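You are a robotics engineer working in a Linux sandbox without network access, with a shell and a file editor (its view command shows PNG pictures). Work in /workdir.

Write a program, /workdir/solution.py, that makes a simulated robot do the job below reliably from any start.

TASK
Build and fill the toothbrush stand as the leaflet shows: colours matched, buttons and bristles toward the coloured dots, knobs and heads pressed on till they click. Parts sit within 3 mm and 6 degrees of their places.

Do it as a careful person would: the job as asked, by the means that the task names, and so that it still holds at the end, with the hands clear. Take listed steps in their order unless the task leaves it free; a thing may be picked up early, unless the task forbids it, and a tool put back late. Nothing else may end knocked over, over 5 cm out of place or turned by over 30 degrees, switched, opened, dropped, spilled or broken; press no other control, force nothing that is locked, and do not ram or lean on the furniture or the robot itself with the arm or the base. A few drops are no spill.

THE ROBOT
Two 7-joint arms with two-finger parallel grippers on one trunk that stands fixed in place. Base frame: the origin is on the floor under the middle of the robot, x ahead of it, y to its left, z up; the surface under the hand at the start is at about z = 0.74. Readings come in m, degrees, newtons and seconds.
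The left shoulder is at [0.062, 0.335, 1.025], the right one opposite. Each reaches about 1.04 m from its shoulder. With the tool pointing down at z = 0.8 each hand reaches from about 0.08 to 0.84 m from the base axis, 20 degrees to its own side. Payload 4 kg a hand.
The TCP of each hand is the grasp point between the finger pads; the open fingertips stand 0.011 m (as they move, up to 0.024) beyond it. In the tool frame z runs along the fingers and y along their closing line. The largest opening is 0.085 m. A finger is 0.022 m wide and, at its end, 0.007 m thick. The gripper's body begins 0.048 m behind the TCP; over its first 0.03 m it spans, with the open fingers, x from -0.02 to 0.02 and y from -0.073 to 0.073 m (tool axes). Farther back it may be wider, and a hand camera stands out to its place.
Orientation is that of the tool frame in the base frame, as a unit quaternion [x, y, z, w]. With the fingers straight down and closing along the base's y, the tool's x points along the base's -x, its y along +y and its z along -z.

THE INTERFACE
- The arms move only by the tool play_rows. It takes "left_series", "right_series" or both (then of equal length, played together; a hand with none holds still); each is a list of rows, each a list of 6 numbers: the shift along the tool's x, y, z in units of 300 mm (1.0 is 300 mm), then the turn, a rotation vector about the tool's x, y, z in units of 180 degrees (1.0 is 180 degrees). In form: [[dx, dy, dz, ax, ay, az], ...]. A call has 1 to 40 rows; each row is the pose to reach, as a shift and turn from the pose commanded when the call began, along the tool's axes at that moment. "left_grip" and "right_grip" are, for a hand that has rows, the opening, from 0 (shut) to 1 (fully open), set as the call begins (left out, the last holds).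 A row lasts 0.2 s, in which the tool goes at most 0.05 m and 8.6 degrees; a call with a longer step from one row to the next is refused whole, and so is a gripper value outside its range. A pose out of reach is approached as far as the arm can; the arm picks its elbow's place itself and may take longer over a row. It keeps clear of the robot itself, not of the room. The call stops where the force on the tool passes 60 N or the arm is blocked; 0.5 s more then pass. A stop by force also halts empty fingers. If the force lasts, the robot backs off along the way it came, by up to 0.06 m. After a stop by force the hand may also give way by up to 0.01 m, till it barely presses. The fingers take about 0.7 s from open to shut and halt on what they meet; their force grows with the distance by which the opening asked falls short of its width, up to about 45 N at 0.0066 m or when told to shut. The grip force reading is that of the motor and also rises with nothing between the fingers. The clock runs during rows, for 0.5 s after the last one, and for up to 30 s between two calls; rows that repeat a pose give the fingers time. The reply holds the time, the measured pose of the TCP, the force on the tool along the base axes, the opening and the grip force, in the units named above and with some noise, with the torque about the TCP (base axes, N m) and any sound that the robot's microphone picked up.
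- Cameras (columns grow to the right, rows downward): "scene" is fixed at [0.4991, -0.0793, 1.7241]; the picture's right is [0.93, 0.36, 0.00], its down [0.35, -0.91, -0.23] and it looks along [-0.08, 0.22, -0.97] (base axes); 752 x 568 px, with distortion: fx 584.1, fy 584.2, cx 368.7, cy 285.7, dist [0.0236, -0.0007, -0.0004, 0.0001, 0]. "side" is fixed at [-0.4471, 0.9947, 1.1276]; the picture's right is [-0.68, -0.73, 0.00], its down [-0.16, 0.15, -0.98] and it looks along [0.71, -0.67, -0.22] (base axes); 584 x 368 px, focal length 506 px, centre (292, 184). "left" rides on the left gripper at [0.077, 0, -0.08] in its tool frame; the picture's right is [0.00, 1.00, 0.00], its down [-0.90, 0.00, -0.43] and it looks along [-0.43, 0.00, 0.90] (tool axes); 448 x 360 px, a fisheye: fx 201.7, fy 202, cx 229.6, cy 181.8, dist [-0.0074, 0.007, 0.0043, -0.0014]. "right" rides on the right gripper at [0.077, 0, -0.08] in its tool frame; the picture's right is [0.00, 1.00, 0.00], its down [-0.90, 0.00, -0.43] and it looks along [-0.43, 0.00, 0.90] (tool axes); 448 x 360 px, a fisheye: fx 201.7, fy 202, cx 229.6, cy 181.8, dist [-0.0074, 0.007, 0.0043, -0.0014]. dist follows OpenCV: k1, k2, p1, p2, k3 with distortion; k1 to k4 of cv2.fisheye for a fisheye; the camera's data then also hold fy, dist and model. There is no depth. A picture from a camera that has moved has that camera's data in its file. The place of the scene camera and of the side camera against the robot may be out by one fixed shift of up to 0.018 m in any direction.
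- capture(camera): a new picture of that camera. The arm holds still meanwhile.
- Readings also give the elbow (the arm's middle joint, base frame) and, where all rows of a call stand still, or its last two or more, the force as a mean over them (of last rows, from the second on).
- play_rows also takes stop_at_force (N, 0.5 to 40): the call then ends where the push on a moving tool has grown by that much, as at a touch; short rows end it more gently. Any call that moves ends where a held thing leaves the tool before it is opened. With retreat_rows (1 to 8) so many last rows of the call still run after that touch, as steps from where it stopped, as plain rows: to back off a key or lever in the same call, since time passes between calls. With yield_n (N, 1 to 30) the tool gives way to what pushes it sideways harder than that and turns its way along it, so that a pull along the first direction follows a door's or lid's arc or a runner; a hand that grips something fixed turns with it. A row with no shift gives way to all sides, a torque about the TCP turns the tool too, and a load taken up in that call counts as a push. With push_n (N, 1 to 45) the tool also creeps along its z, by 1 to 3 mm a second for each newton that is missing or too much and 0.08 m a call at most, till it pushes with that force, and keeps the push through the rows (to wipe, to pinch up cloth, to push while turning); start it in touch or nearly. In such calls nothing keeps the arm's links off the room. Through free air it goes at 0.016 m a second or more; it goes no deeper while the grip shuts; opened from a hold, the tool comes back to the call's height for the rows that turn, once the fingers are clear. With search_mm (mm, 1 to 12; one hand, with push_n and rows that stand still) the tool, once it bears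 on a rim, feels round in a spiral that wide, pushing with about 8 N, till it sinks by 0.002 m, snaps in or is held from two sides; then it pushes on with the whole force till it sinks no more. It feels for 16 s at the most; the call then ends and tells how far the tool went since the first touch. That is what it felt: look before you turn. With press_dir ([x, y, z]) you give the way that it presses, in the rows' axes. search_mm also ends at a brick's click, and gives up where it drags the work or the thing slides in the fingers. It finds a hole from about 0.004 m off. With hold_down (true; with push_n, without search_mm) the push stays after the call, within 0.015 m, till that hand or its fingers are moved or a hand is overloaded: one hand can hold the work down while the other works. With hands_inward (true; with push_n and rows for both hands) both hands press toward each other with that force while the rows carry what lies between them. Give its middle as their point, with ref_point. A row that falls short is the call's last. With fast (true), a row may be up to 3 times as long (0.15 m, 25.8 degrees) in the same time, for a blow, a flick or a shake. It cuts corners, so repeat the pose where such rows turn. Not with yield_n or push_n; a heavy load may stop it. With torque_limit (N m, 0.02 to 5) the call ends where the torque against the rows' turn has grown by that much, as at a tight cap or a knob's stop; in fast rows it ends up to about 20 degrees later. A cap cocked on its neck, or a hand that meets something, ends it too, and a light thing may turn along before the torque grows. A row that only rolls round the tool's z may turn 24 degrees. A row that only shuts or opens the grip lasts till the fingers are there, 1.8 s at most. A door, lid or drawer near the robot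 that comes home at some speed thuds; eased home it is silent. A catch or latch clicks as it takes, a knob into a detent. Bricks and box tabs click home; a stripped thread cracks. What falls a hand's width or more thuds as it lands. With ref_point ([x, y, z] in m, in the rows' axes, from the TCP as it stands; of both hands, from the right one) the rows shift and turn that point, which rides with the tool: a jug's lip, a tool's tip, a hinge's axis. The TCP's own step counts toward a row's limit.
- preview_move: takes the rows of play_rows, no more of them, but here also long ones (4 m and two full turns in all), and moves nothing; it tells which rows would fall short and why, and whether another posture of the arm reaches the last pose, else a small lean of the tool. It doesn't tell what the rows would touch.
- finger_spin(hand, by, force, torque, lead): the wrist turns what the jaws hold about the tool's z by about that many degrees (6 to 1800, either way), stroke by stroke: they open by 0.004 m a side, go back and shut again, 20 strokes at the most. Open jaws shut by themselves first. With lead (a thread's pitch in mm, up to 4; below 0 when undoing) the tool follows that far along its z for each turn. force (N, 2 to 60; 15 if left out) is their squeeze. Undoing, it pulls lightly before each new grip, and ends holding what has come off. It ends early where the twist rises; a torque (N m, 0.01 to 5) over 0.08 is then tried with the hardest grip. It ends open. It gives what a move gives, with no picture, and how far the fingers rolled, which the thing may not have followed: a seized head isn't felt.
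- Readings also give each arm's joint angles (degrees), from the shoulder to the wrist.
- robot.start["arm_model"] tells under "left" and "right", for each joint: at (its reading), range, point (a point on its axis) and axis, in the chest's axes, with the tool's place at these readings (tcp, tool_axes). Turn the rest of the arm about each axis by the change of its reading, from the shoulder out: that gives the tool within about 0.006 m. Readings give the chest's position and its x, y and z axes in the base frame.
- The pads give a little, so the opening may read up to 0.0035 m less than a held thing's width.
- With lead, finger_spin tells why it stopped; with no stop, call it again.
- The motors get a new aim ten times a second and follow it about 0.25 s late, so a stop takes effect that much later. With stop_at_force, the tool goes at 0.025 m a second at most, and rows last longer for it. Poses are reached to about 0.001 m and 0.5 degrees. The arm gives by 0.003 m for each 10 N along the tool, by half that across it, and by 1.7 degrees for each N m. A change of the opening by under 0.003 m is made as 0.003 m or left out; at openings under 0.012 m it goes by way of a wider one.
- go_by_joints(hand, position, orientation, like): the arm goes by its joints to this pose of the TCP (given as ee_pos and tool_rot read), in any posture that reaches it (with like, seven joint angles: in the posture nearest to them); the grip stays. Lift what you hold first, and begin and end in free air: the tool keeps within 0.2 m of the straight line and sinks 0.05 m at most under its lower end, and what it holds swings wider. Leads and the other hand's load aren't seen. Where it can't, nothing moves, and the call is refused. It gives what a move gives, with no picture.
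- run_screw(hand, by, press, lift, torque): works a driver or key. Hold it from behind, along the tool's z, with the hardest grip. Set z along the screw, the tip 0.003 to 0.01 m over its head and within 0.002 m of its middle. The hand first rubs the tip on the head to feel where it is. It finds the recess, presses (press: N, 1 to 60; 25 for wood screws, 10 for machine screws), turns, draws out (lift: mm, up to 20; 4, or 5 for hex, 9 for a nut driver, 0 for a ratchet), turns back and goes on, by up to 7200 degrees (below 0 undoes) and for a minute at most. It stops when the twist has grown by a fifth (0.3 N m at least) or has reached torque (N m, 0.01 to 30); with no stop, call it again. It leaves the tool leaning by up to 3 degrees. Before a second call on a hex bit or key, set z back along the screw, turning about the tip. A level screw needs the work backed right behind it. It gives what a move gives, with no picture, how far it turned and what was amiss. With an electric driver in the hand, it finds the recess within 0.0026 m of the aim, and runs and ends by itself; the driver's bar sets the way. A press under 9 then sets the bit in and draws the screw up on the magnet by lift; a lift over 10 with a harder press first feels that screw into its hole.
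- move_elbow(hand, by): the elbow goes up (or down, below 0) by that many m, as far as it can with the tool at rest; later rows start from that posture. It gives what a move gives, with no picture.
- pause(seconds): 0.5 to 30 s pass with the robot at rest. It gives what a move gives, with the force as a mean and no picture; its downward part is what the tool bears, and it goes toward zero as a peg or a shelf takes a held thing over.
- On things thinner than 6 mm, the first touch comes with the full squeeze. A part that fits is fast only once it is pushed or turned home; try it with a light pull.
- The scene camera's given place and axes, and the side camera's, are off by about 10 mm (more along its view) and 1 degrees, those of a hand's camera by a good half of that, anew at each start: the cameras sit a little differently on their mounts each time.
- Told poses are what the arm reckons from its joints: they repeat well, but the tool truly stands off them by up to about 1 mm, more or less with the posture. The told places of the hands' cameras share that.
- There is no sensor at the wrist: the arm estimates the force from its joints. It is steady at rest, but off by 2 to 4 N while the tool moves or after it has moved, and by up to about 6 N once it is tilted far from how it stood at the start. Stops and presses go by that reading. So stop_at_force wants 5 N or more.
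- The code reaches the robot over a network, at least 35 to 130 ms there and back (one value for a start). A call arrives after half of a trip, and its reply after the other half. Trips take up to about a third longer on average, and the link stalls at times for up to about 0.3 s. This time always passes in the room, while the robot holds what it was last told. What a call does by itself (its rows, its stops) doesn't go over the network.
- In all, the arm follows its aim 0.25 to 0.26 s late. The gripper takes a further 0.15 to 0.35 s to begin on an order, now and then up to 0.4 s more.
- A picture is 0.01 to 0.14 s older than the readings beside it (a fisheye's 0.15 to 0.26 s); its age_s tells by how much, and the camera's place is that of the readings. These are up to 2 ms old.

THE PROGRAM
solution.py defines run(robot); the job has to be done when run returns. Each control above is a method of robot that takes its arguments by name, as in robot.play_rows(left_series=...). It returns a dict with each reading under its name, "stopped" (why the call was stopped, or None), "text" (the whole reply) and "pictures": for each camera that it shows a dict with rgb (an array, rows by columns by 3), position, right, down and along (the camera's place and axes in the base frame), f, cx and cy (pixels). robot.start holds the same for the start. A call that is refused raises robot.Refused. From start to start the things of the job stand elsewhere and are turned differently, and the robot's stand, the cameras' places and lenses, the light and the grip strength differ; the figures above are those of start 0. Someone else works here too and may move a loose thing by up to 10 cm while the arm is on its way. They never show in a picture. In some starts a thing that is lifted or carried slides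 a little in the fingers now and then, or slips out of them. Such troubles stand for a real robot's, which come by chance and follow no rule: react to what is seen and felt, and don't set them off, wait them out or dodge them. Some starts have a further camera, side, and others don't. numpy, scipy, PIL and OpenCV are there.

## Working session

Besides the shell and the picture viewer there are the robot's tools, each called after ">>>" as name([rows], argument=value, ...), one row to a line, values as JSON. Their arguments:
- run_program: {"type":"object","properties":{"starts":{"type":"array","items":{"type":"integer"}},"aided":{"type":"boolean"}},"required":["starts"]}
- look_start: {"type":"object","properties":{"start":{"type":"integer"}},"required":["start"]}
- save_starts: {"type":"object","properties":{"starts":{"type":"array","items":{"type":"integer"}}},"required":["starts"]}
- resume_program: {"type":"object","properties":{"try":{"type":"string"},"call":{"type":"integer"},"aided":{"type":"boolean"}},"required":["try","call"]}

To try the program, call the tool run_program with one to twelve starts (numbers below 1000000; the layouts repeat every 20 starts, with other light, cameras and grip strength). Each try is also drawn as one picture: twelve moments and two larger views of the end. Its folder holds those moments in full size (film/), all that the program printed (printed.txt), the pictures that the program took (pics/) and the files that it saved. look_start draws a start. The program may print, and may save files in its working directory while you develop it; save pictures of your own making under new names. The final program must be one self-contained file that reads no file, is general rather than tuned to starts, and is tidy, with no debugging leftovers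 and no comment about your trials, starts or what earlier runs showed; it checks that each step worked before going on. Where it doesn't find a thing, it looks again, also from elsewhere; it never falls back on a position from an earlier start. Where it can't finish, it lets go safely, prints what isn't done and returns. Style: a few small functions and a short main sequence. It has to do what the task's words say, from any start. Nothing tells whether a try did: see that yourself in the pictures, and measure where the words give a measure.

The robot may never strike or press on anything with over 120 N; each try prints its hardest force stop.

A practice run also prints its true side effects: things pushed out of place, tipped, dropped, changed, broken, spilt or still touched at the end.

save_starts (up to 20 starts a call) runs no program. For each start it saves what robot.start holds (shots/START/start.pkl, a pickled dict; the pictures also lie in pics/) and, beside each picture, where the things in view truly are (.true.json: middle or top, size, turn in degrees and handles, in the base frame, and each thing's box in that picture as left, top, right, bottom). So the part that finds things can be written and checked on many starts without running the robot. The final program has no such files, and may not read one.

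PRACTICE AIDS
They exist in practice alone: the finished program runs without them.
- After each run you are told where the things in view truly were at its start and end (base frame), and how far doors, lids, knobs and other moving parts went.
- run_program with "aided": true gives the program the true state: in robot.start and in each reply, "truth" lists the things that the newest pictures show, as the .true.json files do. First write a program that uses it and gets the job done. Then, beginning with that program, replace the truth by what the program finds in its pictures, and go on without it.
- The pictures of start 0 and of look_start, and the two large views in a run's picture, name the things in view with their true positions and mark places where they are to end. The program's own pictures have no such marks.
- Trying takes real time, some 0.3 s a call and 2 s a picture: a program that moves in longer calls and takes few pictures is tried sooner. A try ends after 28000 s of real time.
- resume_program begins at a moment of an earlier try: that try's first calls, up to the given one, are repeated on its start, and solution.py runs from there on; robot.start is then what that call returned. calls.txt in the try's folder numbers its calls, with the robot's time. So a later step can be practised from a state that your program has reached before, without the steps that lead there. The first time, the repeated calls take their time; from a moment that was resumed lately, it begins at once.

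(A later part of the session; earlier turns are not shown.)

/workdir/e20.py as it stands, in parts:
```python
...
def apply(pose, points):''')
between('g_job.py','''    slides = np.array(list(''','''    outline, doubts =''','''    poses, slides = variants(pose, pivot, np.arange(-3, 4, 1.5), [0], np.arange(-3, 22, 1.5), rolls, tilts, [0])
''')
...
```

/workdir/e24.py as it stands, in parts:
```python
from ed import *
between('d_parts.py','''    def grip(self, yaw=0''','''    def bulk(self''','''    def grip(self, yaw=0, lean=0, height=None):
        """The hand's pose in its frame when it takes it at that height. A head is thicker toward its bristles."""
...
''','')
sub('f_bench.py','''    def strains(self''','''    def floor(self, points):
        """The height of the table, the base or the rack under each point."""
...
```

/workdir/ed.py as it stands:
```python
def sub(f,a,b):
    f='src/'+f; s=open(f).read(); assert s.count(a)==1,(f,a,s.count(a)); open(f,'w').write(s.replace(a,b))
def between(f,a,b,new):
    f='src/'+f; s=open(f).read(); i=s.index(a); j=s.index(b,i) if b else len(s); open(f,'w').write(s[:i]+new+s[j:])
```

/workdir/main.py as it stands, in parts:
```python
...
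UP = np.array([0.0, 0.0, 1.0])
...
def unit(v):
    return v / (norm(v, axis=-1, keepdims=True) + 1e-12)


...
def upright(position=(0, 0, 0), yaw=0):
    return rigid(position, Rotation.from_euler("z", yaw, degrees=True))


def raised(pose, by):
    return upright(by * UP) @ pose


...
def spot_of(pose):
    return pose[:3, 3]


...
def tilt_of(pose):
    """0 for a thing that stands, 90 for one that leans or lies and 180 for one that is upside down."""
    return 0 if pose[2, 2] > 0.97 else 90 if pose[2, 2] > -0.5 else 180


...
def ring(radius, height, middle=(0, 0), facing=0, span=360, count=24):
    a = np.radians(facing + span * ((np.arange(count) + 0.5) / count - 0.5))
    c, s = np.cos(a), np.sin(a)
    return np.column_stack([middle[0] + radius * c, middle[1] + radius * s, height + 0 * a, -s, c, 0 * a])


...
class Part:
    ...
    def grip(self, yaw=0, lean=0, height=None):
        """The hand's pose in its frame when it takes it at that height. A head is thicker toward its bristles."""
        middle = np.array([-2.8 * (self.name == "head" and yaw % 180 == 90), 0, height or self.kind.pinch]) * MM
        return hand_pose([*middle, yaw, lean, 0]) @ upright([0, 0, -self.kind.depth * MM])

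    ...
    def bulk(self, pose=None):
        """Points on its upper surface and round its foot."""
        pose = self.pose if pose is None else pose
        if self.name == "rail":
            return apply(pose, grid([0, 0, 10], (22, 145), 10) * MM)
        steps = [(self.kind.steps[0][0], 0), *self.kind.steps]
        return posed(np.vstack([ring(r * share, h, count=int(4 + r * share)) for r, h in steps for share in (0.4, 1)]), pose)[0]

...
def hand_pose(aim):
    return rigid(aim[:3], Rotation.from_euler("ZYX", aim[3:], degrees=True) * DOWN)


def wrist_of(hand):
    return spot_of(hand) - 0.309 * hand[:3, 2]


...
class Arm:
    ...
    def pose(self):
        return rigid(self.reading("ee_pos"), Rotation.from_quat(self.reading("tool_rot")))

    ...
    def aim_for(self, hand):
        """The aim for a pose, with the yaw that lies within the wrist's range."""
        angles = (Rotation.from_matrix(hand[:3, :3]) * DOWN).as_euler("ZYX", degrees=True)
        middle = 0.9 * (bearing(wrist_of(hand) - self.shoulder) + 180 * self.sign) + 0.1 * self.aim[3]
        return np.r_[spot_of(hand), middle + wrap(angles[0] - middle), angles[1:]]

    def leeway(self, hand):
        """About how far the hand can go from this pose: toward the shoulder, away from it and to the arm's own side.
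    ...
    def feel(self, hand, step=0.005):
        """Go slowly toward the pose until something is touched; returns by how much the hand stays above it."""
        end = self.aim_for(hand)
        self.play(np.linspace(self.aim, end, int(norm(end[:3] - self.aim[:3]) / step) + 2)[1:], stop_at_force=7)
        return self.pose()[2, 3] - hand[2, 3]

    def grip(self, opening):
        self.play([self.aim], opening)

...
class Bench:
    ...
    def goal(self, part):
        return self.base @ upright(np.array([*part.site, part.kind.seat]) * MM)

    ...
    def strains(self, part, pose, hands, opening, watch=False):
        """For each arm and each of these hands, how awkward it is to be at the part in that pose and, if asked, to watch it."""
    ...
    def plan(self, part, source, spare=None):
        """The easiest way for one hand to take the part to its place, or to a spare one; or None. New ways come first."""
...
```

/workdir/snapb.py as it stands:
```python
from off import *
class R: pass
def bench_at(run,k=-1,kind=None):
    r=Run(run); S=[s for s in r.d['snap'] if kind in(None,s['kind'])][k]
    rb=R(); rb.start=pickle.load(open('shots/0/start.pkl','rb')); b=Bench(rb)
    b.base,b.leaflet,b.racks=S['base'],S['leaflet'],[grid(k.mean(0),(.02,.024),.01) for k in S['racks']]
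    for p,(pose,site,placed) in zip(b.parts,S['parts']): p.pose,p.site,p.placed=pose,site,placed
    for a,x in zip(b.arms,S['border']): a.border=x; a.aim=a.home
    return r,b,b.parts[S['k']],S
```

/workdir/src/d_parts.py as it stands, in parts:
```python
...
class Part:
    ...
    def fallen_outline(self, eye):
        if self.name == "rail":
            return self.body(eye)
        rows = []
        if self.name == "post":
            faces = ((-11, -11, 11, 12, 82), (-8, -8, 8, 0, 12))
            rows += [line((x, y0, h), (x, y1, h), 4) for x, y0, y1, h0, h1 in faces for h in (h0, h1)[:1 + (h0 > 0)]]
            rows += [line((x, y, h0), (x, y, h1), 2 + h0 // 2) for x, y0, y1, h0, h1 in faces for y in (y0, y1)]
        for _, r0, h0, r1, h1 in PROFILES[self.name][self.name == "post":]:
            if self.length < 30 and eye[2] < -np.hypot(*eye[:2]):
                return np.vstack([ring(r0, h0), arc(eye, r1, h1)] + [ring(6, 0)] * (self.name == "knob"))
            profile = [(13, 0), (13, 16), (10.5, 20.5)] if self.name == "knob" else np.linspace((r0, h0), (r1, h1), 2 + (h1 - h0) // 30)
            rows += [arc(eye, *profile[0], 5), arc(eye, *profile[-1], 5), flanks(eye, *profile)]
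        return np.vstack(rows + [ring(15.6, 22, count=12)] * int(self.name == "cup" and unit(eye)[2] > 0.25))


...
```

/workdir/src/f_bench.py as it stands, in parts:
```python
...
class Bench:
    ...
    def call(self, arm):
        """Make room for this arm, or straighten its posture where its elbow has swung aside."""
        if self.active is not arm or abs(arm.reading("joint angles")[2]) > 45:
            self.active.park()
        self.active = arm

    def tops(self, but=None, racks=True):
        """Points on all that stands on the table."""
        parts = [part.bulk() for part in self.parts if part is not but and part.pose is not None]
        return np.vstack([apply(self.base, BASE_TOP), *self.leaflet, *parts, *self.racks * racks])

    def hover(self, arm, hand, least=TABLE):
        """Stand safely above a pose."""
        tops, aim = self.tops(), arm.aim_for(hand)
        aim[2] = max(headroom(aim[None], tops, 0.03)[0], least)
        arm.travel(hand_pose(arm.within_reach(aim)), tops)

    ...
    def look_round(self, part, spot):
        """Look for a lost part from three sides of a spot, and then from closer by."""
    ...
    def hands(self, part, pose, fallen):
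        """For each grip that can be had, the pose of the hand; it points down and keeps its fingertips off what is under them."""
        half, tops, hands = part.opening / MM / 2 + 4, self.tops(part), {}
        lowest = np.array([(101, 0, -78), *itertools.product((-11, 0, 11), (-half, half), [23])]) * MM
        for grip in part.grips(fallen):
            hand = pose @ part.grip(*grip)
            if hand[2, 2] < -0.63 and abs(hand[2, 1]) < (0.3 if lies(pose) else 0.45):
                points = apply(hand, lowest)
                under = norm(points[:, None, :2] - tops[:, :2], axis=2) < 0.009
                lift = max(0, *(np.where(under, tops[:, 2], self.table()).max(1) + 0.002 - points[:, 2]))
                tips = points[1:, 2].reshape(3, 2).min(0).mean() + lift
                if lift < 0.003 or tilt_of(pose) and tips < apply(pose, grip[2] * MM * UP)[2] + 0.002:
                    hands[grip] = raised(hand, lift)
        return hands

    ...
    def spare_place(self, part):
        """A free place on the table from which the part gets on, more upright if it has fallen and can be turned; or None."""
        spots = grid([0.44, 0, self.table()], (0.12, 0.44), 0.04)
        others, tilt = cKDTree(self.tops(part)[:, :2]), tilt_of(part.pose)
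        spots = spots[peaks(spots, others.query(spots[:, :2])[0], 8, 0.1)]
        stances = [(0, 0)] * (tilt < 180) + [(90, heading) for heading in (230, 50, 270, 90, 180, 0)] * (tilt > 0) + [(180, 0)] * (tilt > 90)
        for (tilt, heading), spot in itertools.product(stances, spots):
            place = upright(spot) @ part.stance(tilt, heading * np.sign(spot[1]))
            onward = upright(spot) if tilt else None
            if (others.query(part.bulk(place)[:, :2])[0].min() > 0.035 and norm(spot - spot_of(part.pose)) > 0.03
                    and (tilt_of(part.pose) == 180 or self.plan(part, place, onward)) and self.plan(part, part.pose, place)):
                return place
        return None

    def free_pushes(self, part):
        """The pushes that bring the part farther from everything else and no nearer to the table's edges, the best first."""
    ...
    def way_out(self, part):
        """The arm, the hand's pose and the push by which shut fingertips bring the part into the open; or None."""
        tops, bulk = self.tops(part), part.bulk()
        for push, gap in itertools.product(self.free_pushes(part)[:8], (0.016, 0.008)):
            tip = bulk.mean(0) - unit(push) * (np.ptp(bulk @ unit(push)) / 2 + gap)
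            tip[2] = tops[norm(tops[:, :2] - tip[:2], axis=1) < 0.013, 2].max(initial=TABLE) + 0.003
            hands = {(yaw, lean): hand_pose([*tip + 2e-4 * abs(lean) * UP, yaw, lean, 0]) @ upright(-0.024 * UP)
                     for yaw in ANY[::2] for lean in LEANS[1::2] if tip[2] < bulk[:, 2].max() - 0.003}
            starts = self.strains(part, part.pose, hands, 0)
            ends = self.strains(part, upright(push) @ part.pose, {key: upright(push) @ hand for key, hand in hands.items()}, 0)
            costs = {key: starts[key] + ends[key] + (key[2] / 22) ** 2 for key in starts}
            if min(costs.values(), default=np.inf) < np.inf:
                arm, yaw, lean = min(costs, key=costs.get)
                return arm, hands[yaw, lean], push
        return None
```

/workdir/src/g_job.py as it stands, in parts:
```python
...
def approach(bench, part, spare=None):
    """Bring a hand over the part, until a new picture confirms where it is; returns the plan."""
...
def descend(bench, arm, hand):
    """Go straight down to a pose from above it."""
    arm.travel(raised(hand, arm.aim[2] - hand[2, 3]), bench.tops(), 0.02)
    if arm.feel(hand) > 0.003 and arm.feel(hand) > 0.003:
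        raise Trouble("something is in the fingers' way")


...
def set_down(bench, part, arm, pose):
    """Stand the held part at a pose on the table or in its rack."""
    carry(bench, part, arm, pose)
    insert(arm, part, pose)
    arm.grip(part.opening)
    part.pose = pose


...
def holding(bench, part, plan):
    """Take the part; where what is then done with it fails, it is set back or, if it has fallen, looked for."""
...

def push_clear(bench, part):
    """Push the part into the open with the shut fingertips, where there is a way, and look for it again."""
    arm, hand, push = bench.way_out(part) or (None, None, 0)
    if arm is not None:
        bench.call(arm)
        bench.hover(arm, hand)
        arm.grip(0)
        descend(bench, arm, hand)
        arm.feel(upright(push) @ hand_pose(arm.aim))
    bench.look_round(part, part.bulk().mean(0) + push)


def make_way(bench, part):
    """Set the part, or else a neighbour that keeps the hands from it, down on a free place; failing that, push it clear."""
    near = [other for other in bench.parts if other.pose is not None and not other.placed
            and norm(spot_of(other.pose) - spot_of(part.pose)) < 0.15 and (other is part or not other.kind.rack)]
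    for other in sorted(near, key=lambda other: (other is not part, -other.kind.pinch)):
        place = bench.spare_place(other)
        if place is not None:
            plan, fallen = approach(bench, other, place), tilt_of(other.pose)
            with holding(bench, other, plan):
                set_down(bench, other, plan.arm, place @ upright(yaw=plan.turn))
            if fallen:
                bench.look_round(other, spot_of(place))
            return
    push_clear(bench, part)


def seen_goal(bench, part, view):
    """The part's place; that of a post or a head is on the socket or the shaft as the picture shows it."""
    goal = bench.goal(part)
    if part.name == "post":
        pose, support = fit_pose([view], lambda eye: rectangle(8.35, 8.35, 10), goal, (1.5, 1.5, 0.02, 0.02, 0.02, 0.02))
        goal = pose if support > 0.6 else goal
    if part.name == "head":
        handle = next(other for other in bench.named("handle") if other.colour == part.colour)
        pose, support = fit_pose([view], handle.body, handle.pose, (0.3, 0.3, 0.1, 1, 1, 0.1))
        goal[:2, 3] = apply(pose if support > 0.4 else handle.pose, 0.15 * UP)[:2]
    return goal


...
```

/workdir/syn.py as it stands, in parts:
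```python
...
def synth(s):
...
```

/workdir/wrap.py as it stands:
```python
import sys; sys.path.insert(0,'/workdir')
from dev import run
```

View /workdir/v/a.png

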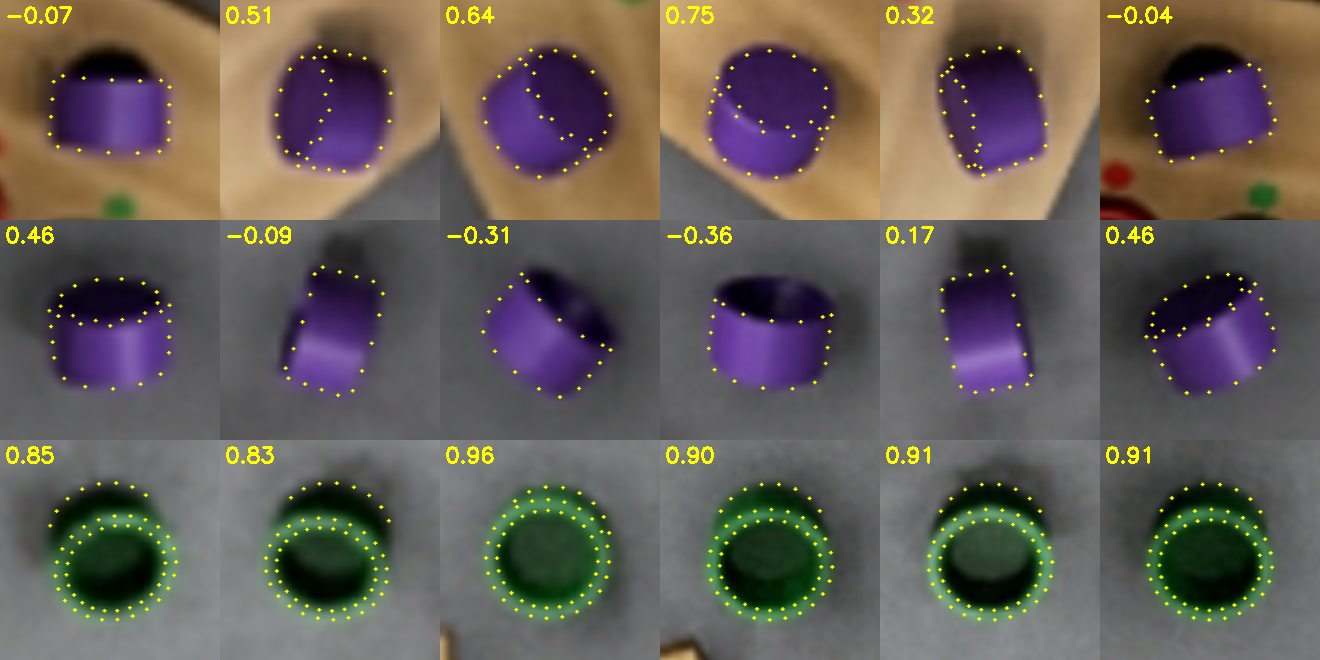

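```bash
cd /workdir; python - <<'EOF'
from ed import *
sub('d_parts.py',''' + [ring(15.6, 22, count=12)] * int(self.name == "cup" and unit(eye)[2] > 0.25))''',')')
EOF
python build.py; cat > t73.py <<'EOF'
from syn import *
b=synth(9)
for p in b.parts:
    if p.name=='knob':
        print(p.pose[:3,3]*1e3,p.site)
        pl=b.plan(p,p.pose); print(pl and pl[:3])
        if pl is None:
            hands=b.hands(p,p.pose,False); picks=b.strains(p,p.pose,hands,p.opening,True)
            print([(k[0].side[0],*k[1:3],round(v,1)) for k,v in picks.items() if v<np.inf])
            for o in b.parts:
                if norm(o.pose[:2,3]-p.pose[:2,3])<.12: print(o,o.pose[:3,3]*1e3)
            for arm in b.arms[1:]:
                for k,h in hands.items():
                    if k[1] in(0,8,-8,16,-16) and k[0]%45==0: print(k,np.round(arm.leeway(h),3),np.round(arm.leeway(raised(h,.13)),3),round(np.hypot(*wrist_of(h)[:2]),3))
        else: p.pose=b.goal(p)
    elif p.name in('cup','post','rail'): p.pose=b.goal(p)
EOF
python t73.py | cut -c1-400 | head -40
```

```text
[ 496. -180.  740.] (36, -128)
None
[]
purple cup [504.28 -78.38 749.69]
post [ 504.46 -128.38  749.69]
knob [ 496. -180.  740.]
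red head [ 555.34 -202.7   750.43]
blue head [ 555.54 -250.87  750.54]
[ 398. -323.  740.] (36, 128)
(<main.Arm object at 0x7f90f39e8b90>, -180, -8)
```

```bash
cd /workdir; python - <<'EOF'
from ed import *
sub('f_bench.py','under = norm(points[:, None, :2] - tops[:, :2], axis=2) < 0.009','under = norm(points[:, None, :2] - tops[:, :2], axis=2) < (0.009 if tilt_of(pose) else 0)')
EOF
python build.py; python syn.py 0 $(seq 0 19) | cut -c1-200 | grep NOPLAN; cat t65.py; grep -n "def hands" -A14 src_ctx9_start/f_bench.py src_ctx9_start/d_parts.py | head -40
```

```text
13 base [418.01  49.49] False, blue cup NOPLAN, pcup l345>285/16, ttim r-255>-15/-16, ttub r-273>0/-16
15 base [518.01 -50.51] gcup l120>75/32, ghan l317>-20/-24, phan l11>20/-24, True, tube NOPLAN
from snapb import *
import sys
r=Run(sys.argv[1]); W=[s for s in r.d['snap'] if s['kind']=='way']
if len(sys.argv)==2:
    for k,s in enumerate(W): p=s['parts'][s['k']][0]; print(k,s['n'],s['k'],(p[:3,3]*1e3).round(),'tilt %.0f head %.0f'%(np.degrees(np.arccos(p[2,2])),bearing(p[:3,2])))
for a in sys.argv[2:]:
    r,b,part,S=bench_at(sys.argv[1],int(a),'way')
    H=b.hands(part,part.pose,True); P=b.strains(part,part.pose,H,part.opening,True)
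    print(a,part,np.round(part.pose,2),'hands',sorted({(k[1],round(k[2])) for k in H}),'\n ok',sorted({(k[0].side[0],k[2],round(k[3])) for k,v in P.items() if v<np.inf}))
    for tilt in (0,90):
        place=upright([.4,-.4,b.table()])@part.stance(tilt,130); H=b.hands(part,place,True); P=b.strains(part,place,H,part.opening)
        print(' ->',tilt,'hands',sorted({(k[1],round(k[2])) for k in H}),'\n   ok',sorted({(k[0].side[0],k[2],round(k[3])) for k,v in P.items() if v<np.inf}))
src_ctx9_start/d_parts.py:139:    def hands(self, pose, fallen):
src_ctx9_start/d_parts.py-140-        """By yaw and lean, the poses of a hand that holds it there with its jaws level and its fingertips off the ground."""
src_ctx9_start/d_parts.py-141-        yaws, leans = (ANY, FALLEN_LEANS) if fallen else ((*self.kind.grips, *TIGHT_GRIPS.get(self.name, ())), LEANS)
src_ctx9_start/d_parts.py-142-        hands = {(yaw, lean): pose @ self.grip(yaw, lean) for yaw in yaws for lean in leans}
src_ctx9_start/d_parts.py-143-        return {angles: raised(hand, max(0, self.ground(pose) + 0.002 - apply(hand, FINGERTIPS)[:, 2].min()))
src_ctx9_start/d_parts.py-144-                for angles, hand in hands.items() if hand[2, 2] < -0.66 and abs(hand[2, 1]) < 0.12}
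src_ctx9_start/d_parts.py-145-
src_ctx9_start/d_parts.py-146-    def fallen_probes(self, tilt):
src_ctx9_start/d_parts.py-147-        probes = []
src_ctx9_start/d_parts.py-148-        for colour, r0, h0, r1, h1 in PROFILES[self.name]:
src_ctx9_start/d_parts.py-149-            colour = colour or self.colour
src_ctx9_start/d_parts.py-150-            if tilt == 180:
src_ctx9_start/d_parts.py-151-                return disc_probes(colour, 0.7 * r0, r0 + 6, 0) + disc_probes(colour, 9, 0, 0) * (self.name == "knob")
src_ctx9_start/d_parts.py-152-            for radius, height in np.linspace((r0, h0 + 3), (r1, h1 - 3), 2 + (h1 - h0) // 30):
src_ctx9_start/d_parts.py-153-                probes += rod_probes(colour, max(radius - 3, radius / 2), radius + 4, height)
```

```bash
cd /workdir; python - <<'EOF'
from ed import *
between('g_job.py','def push_clear','def seen_goal','''def push_clear(bench, part):
    """Push the part into the open with the shut fingertips and look for it again; returns whether there was a way."""
    arm, hand, push = bench.way_out(part) or (None, None, None)
    if arm is not None:
        bench.call(arm)
        bench.hover(arm, hand)
        arm.grip(0)
        descend(bench, arm, hand)
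        arm.feel(upright(push) @ hand_pose(arm.aim))
        bench.look_round(part, part.bulk().mean(0) + push)
    return arm is not None


def set_aside(bench, parts):
    """Set the first of these parts that can be moved down on a free place; returns whether there was one."""
    for part in parts:
        place = bench.spare_place(part)
        if place is not None:
            plan, fallen = approach(bench, part, place), tilt_of(part.pose)
            with holding(bench, part, plan):
                set_down(bench, part, plan.arm, place @ upright(yaw=plan.turn))
            if fallen:
                bench.look_round(part, spot_of(place))
            return True
    return False


def make_way(bench, part):
    """Move the part, or a neighbour that keeps the hands from it; failing that, look at it again."""
    def gap(other):
        return cKDTree(part.bulk()[:, :2]).query(other.bulk()[:, :2])[0].min()

    near = [other for other in bench.parts if other is not part and other.pose is not None and not other.placed and gap(other) < 0.11]
    loose = sorted((other for other in near if not other.kind.rack), key=lambda other: -other.kind.pinch)
    racked = sorted((other for other in near if other.kind.rack), key=gap)
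    if not (set_aside(bench, [part, *loose]) or push_clear(bench, part) or set_aside(bench, racked)):
        bench.look_round(part, part.bulk().mean(0))


''')
sub('f_bench.py','''        for push, gap in itertools.product(self.free_pushes(part)[:8], (0.016, 0.008)):
            tip = bulk.mean(0) - unit(push) * (np.ptp(bulk @ unit(push)) / 2 + gap)''','''        for push, aside, gap in itertools.product(self.free_pushes(part)[:8], (0, 0.007, -0.007), (0.016, 0.008)):
            tip = bulk.mean(0) - unit(push) * (np.ptp(bulk @ unit(push)) / 2 + gap) + aside * np.cross(unit(push), UP)''')
EOF
python build.py; cat > t74.py <<'EOF'
"""what make_way would do at snapshots: t74.py RUN k..."""
from snapb import *
import sys
for a in sys.argv[2:]:
    r,b,part,S=bench_at(sys.argv[1],int(a),'way')
    def aside(b,parts):
        for p in parts:
            t=time.time(); s=b.spare_place(p)
            if s is not None: print('  aside',p,(s[:3,3]*1e3).round(),tilt_of(s)); p.pose=s; return True
        return False
    def push(b,p):
        w=b.way_out(p)
        if w: print('  push',w[0].side,w[0].aim_for(w[1]).round(3),w[2]); p.pose=upright(w[2])@p.pose
        return bool(w)
    main.set_aside,main.push_clear=aside,push; b.look_round=lambda *a:print('  none')
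    print(part,(part.pose[:3,3]*1e3).round())
    for k in range(7):
        if b.plan(part,part.pose): print('  direct'); break
        t=time.time(); main.make_way(b,part); print('   %.0fs'%(time.time()-t))
EOF
python t65.py 038_start92 | head -20; python t65.py 038_start93 | head -3; python t74.py 038_start93 0
```

```text
0 356 9 [573. 192. 754.] tilt 90 head 10
1 397 9 [360. 341. 752.] tilt 90 head -130
2 438 9 [365. 334. 752.] tilt 90 head -130
3 477 9 [367. 337. 752.] tilt 90 head -130
4 648 11 [686. -80. 753.] tilt 91 head 161
5 692 11 [ 366. -375.  752.] tilt 90 head 130
6 945 9 [367. 335. 752.] tilt 90 head -130
7 1211 13 [ 487. -227.  747.] tilt 91 head -92
8 1252 13 [ 487. -227.  747.] tilt 91 head -92
9 1270 13 [ 487. -227.  747.] tilt 91 head -92
10 1315 13 [ 487. -227.  747.] tilt 91 head -92
11 1377 14 [ 528. -280.  744.] tilt 87 head 107
12 1399 14 [ 529. -280.  743.] tilt 87 head 107
13 1421 14 [ 529. -279.  743.] tilt 86 head 108
14 1445 14 [ 529. -280.  744.] tilt 87 head 108
15 1500 13 [ 487. -227.  746.] tilt 90 head -92
16 1522 13 [ 484. -224.  746.] tilt 90 head -91
17 1546 13 [ 484. -224.  746.] tilt 90 head -91
18 1568 13 [ 484. -224.  746.] tilt 90 head -90
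19 1590 13 [ 483. -224.  747.] tilt 91 head -91
0 222 4 [ 462. -150.  750.] tilt 90 head -93
1 244 4 [ 462. -150.  750.] tilt 90 head -94
2 268 4 [ 462. -149.  749.] tilt 89 head -93
post [ 462. -150.  750.]
  aside tube [ 320. -440.  741.] 0
   36s
  aside knob [ 320. -320.  741.] 0
   40s
  push right [   0.47   -0.14    0.77 -210.      0.      0.  ] [-0.01 -0.1  -0.  ]
   25s
  aside post [590. -76. 752.] 90
   8s
  aside post [560. -40. 741.] 0
   4s
  direct
```

```bash
cd /workdir; python t65.py 038_start92 1 3 6 | cut -c1-600; python t74.py 038_start92 1 7 11; ./lg 038_start92 395 440 | grep "plan\|inhand\|search" | cut -c1-200 | tail
```

```text
1 red handle [[-0.    0.77 -0.64  0.36]
 [-0.   -0.64 -0.77  0.34]
 [-1.    0.    0.    0.75]
 [ 0.    0.    0.    1.  ]] hands [(-135, 52), (-115, 52), (-110, 32), (-110, 47), (-110, 63), (-110, 79), (-110, 95), (-110, 111), (-110, 126), (-95, 52), (-90, 32), (-90, 47), (-90, 63), (-90, 79), (-90, 95), (-90, 111), (-90, 126), (-85, 106), (-70, 32), (-70, 47), (-70, 63), (-70, 79), (-70, 95), (-70, 111), (-70, 126), (-65, 106), (-50, 106), (-45, 106), (45, 106), (50, 106), (65, 106), (70, 32), (70, 47), (70, 63), (70, 79), (70, 95), (70, 111), (70, 126), (85, 106), (90, 32), (90, 47), (90, 63), (90, 79), (90, 95), (90, 111), (90, 126), (95, 52), (110, 32), (110, 47), (110, 63), (110, 7
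 ok [('l', -135, 52), ('l', -115, 52), ('l', -110, 32), ('l', -110, 47), ('l', -110, 63), ('l', -110, 79), ('l', -110, 95), ('l', -110, 111), ('l', -110, 126), ('l', -95, 52), ('l', -90, 32), ('l', -90, 47), ('l', -90, 63), ('l', -90, 79), ('l', -90, 95), ('l', -90, 111), ('l', -90, 126), ('l', -85, 106), ('l', -70, 32), ('l', -70, 47), ('l', -70, 63), ('l', -70, 79), ('l', -70, 95), ('l', -70, 111), ('l', -70, 126), ('l', -65, 106), ('l', 65, 106), ('l', 70, 32), ('l', 70, 47), ('l', 70, 63), ('l', 70, 79), ('l', 70, 95), ('l', 70, 111), ('l', 70, 126), ('l', 85, 106), ('l', 90, 32), ('l', 90
 -> 0 hands [(-50, 106), (-45, 106), (-20, 106), (20, 106), (45, 106), (50, 106)] 
   ok [('r', -50, 106), ('r', -45, 106), ('r', -20, 106), ('r', 20, 106), ('r', 45, 106), ('r', 50, 106)]
 -> 90 hands [(-135, 52), (-115, 52), (-110, 32), (-110, 47), (-110, 63), (-110, 79), (-110, 95), (-110, 111), (-110, 126), (-95, 52), (-90, 32), (-90, 47), (-90, 63), (-90, 79), (-90, 95), (-90, 111), (-90, 126), (-85, 106), (-70, 32), (-70, 47), (-70, 63), (-70, 79), (-70, 95), (-70, 111), (-70, 126), (-65, 106), (-50, 106), (-45, 106), (45, 106), (50, 106), (65, 106), (70, 32), (70, 47), (70, 63), (70, 79), (70, 95), (70, 111), (70, 126), (85, 106), (90, 32), (90, 47), (90, 63), (90, 79), (90, 95), (90, 111), (90, 126), (95, 52), (110, 32), (110, 47), (110, 63), (110, 79), (110, 95), (110, 
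   ok [('r', -135, 52), ('r', -115, 52), ('r', -110, 32), ('r', -110, 47), ('r', -110, 63), ('r', -110, 79), ('r', -110, 95), ('r', -110, 111), ('r', -110, 126), ('r', -95, 52), ('r', -90, 32), ('r', -90, 47), ('r', -90, 63), ('r', -90, 79), ('r', -90, 95), ('r', -90, 111), ('r', -90, 126), ('r', -85, 106), ('r', -70, 32), ('r', -70, 47), ('r', -70, 63), ('r', -70, 79), ('r', -70, 95), ('r', -70, 111), ('r', -70, 126), ('r', -65, 106), ('r', 65, 106), ('r', 70, 32), ('r', 70, 47), ('r', 70, 63), ('r', 70, 79), ('r', 70, 95), ('r', 70, 111), ('r', 70, 126), ('r', 85, 106), ('r', 90, 32), ('r', 
3 red handle [[-0.    0.76 -0.65  0.37]
 [-0.   -0.65 -0.76  0.34]
 [-1.   -0.    0.    0.75]
 [ 0.    0.    0.    1.  ]] hands [(-135, 52), (-115, 52), (-110, 32), (-110, 47), (-110, 63), (-110, 79), (-110, 95), (-110, 111), (-110, 126), (-95, 52), (-90, 32), (-90, 47), (-90, 63), (-90, 79), (-90, 95), (-90, 111), (-90, 126), (-85, 106), (-70, 32), (-70, 47), (-70, 63), (-70, 79), (-70, 95), (-70, 111), (-70, 126), (-65, 106), (-50, 106), (-45, 106), (45, 106), (50, 106), (65, 106), (70, 32), (70, 47), (70, 63), (70, 79), (70, 95), (70, 111), (70, 126), (85, 106), (90, 32), (90, 47), (90, 63), (90, 79), (90, 95), (90, 111), (90, 126), (95, 52), (110, 32), (110, 47), (110, 63), (110, 7
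 ok [('l', -135, 52), ('l', -115, 52), ('l', -110, 32), ('l', -110, 47), ('l', -110, 63), ('l', -110, 79), ('l', -110, 95), ('l', -110, 111), ('l', -110, 126), ('l', -95, 52), ('l', -90, 32), ('l', -90, 47), ('l', -90, 63), ('l', -90, 79), ('l', -90, 95), ('l', -90, 111), ('l', -90, 126), ('l', -85, 106), ('l', -70, 32), ('l', -70, 47), ('l', -70, 63), ('l', -70, 79), ('l', -70, 95), ('l', -70, 111), ('l', -70, 126), ('l', -65, 106), ('l', 65, 106), ('l', 70, 32), ('l', 70, 47), ('l', 70, 63), ('l', 70, 79), ('l', 70, 95), ('l', 70, 111), ('l', 70, 126), ('l', 85, 106), ('l', 90, 32), ('l', 90
 -> 0 hands [(-50, 106), (-45, 106), (-20, 106), (20, 106), (45, 106), (50, 106)] 
   ok [('r', -50, 106), ('r', -45, 106), ('r', -20, 106), ('r', 20, 106), ('r', 45, 106), ('r', 50, 106)]
 -> 90 hands [(-135, 52), (-115, 52), (-110, 32), (-110, 47), (-110, 63), (-110, 79), (-110, 95), (-110, 111), (-110, 126), (-95, 52), (-90, 32), (-90, 47), (-90, 63), (-90, 79), (-90, 95), (-90, 111), (-90, 126), (-85, 106), (-70, 32), (-70, 47), (-70, 63), (-70, 79), (-70, 95), (-70, 111), (-70, 126), (-65, 106), (-50, 106), (-45, 106), (45, 106), (50, 106), (65, 106), (70, 32), (70, 47), (70, 63), (70, 79), (70, 95), (70, 111), (70, 126), (85, 106), (90, 32), (90, 47), (90, 63), (90, 79), (90, 95), (90, 111), (90, 126), (95, 52), (110, 32), (110, 47), (110, 63), (110, 79), (110, 95), (110, 
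   ok [('r', -135, 52), ('r', -115, 52), ('r', -110, 32), ('r', -110, 47), ('r', -110, 63), ('r', -110, 79), ('r', -110, 95), ('r', -110, 111), ('r', -110, 126), ('r', -95, 52), ('r', -90, 32), ('r', -90, 47), ('r', -90, 63), ('r', -90, 79), ('r', -90, 95), ('r', -90, 111), ('r', -90, 126), ('r', -85, 106), ('r', -70, 32), ('r', -70, 47), ('r', -70, 63), ('r', -70, 79), ('r', -70, 95), ('r', -70, 111), ('r', -70, 126), ('r', -65, 106), ('r', 65, 106), ('r', 70, 32), ('r', 70, 47), ('r', 70, 63), ('r', 70, 79), ('r', 70, 95), ('r', 70, 111), ('r', 70, 126), ('r', 85, 106), ('r', 90, 32), ('r', 
6 red handle [[-0.    0.77 -0.64  0.37]
 [-0.   -0.64 -0.77  0.33]
 [-1.    0.    0.01  0.75]
 [ 0.    0.    0.    1.  ]] hands [(-135, 52), (-115, 52), (-110, 32), (-110, 47), (-110, 63), (-110, 79), (-110, 95), (-110, 111), (-110, 126), (-95, 52), (-90, 32), (-90, 47), (-90, 63), (-90, 79), (-90, 95), (-90, 111), (-90, 126), (-85, 106), (-70, 32), (-70, 47), (-70, 63), (-70, 79), (-70, 95), (-70, 111), (-70, 126), (-65, 106), (-50, 106), (-45, 106), (45, 106), (50, 106), (65, 106), (70, 32), (70, 47), (70, 63), (70, 79), (70, 95), (70, 111), (70, 126), (85, 106), (90, 32), (90, 47), (90, 63), (90, 79), (90, 95), (90, 111), (90, 126), (95, 52), (110, 32), (110, 47), (110, 63), (110, 7
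 ok [('l', -135, 52), ('l', -115, 52), ('l', -110, 32), ('l', -110, 47), ('l', -110, 63), ('l', -110, 79), ('l', -110, 95), ('l', -110, 111), ('l', -110, 126), ('l', -95, 52), ('l', -90, 32), ('l', -90, 47), ('l', -90, 63), ('l', -90, 79), ('l', -90, 95), ('l', -90, 111), ('l', -90, 126), ('l', -85, 106), ('l', -70, 32), ('l', -70, 47), ('l', -70, 63), ('l', -70, 79), ('l', -70, 95), ('l', -70, 111), ('l', -70, 126), ('l', -65, 106), ('l', -50, 106), ('l', 50, 106), ('l', 65, 106), ('l', 70, 32), ('l', 70, 47), ('l', 70, 63), ('l', 70, 79), ('l', 70, 95), ('l', 70, 111), ('l', 70, 126), ('l', 
 -> 0 hands [(-50, 106), (-45, 106), (-20, 106), (20, 106), (45, 106), (50, 106)] 
   ok [('r', -50, 106), ('r', -45, 106), ('r', -20, 106), ('r', 20, 106), ('r', 45, 106), ('r', 50, 106)]
 -> 90 hands [(-135, 52), (-115, 52), (-110, 32), (-110, 47), (-110, 63), (-110, 79), (-110, 95), (-110, 111), (-110, 126), (-95, 52), (-90, 32), (-90, 47), (-90, 63), (-90, 79), (-90, 95), (-90, 111), (-90, 126), (-85, 106), (-70, 32), (-70, 47), (-70, 63), (-70, 79), (-70, 95), (-70, 111), (-70, 126), (-65, 106), (-50, 106), (-45, 106), (45, 106), (50, 106), (65, 106), (70, 32), (70, 47), (70, 63), (70, 79), (70, 95), (70, 111), (70, 126), (85, 106), (90, 32), (90, 47), (90, 63), (90, 79), (90, 95), (90, 111), (90, 126), (95, 52), (110, 32), (110, 47), (110, 63), (110, 79), (110, 95), (110, 
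   ok [('r', -135, 52), ('r', -115, 52), ('r', -110, 32), ('r', -110, 47), ('r', -110, 63), ('r', -110, 79), ('r', -110, 95), ('r', -110, 111), ('r', -110, 126), ('r', -95, 52), ('r', -90, 32), ('r', -90, 47), ('r', -90, 63), ('r', -90, 79), ('r', -90, 95), ('r', -90, 111), ('r', -90, 126), ('r', -85, 106), ('r', -70, 32), ('r', -70, 47), ('r', -70, 63), ('r', -70, 79), ('r', -70, 95), ('r', -70, 111), ('r', -70, 126), ('r', -65, 106), ('r', 65, 106), ('r', 70, 32), ('r', 70, 47), ('r', 70, 63), ('r', 70, 79), ('r', 70, 95), ('r', 70, 111), ('r', 70, 126), ('r', 85, 106), ('r', 90, 32), ('r', 
red handle [360. 341. 752.]
  aside red handle [367. 336. 753.] 90
   10s
  aside red handle [320. 440. 740.] 0
   2s
  direct
red head [ 487. -227.  747.]
  aside tube [ 320. -440.  740.] 0
   25s
  aside timer [320. 440. 740.] 0
   24s
  push right [   0.49   -0.21    0.77 -270.      0.      0.  ] [-0.01 -0.15 -0.  ]
   24s
  aside red head [336. 179. 747.] 90
   5s
  aside red head [320. 280. 740.] 0
   0s
  direct
green head [ 528. -280.  744.]
  aside blue head [ 320. -240.  740.] 0
   48s
  aside green head [336. 179. 747.] 90
   5s
  aside green head [320. 440. 740.] 0
   0s
  direct
 438 712 plan red handle left grip [350. 0.] key -10 0 turn 0 tilt 0 > False
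 438 712 plan red handle left grip [10. 0.] key 10 0 turn 0 tilt 0 > False
 438 712 plan red handle right grip [-20. 0.] key -20 0 turn 0 tilt 0 > False
 438 712 plan red handle right grip [-350. 0.] key 10 0 turn 0 tilt 0 > False
 438 712 plan red handle right grip [10. 0.] key 10 0 turn 0 tilt 0 > False
 438 712 plan red handle right grip [10. 0.] key 10 0 turn 0 tilt 0 > False
 438 712 plan red handle right grip [10. 0.] key 10 0 turn 0 tilt 0 > False
 438 712 plan red handle left grip [218. 38.] key -15 -50 turn -75 tilt 90 > (0, array([320., 280., 740.]))
 438 712 plan red handle left grip [50. 20.] key -180 110 turn 0 tilt 90 > (90, array([367., 336., 753.]))
 438 712 plan red handle left grip [50. 20.] key -180 110 turn 0 tilt 90 > (90, array([367., 336., 753.]))
```

```bash
cd /workdir; python - <<'EOF'
from ed import *
sub('f_bench.py','norm(spot - spot_of(part.pose)) > 0.03','norm(spot - part.bulk().mean(0)) > 0.06')
EOF
python build.py; cp wrap.py solution.py; python syn.py 0 13 15
```

```text
13 base [418.01  49.49] False, blue cup NOPLAN, pcup l345>285/16, ttim r-255>-15/-16, ttub r-273>0/-16
15 base [518.01 -50.51] gcup l120>75/32, ghan l317>-20/-24, phan l11>20/-24, True, tube NOPLAN
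```

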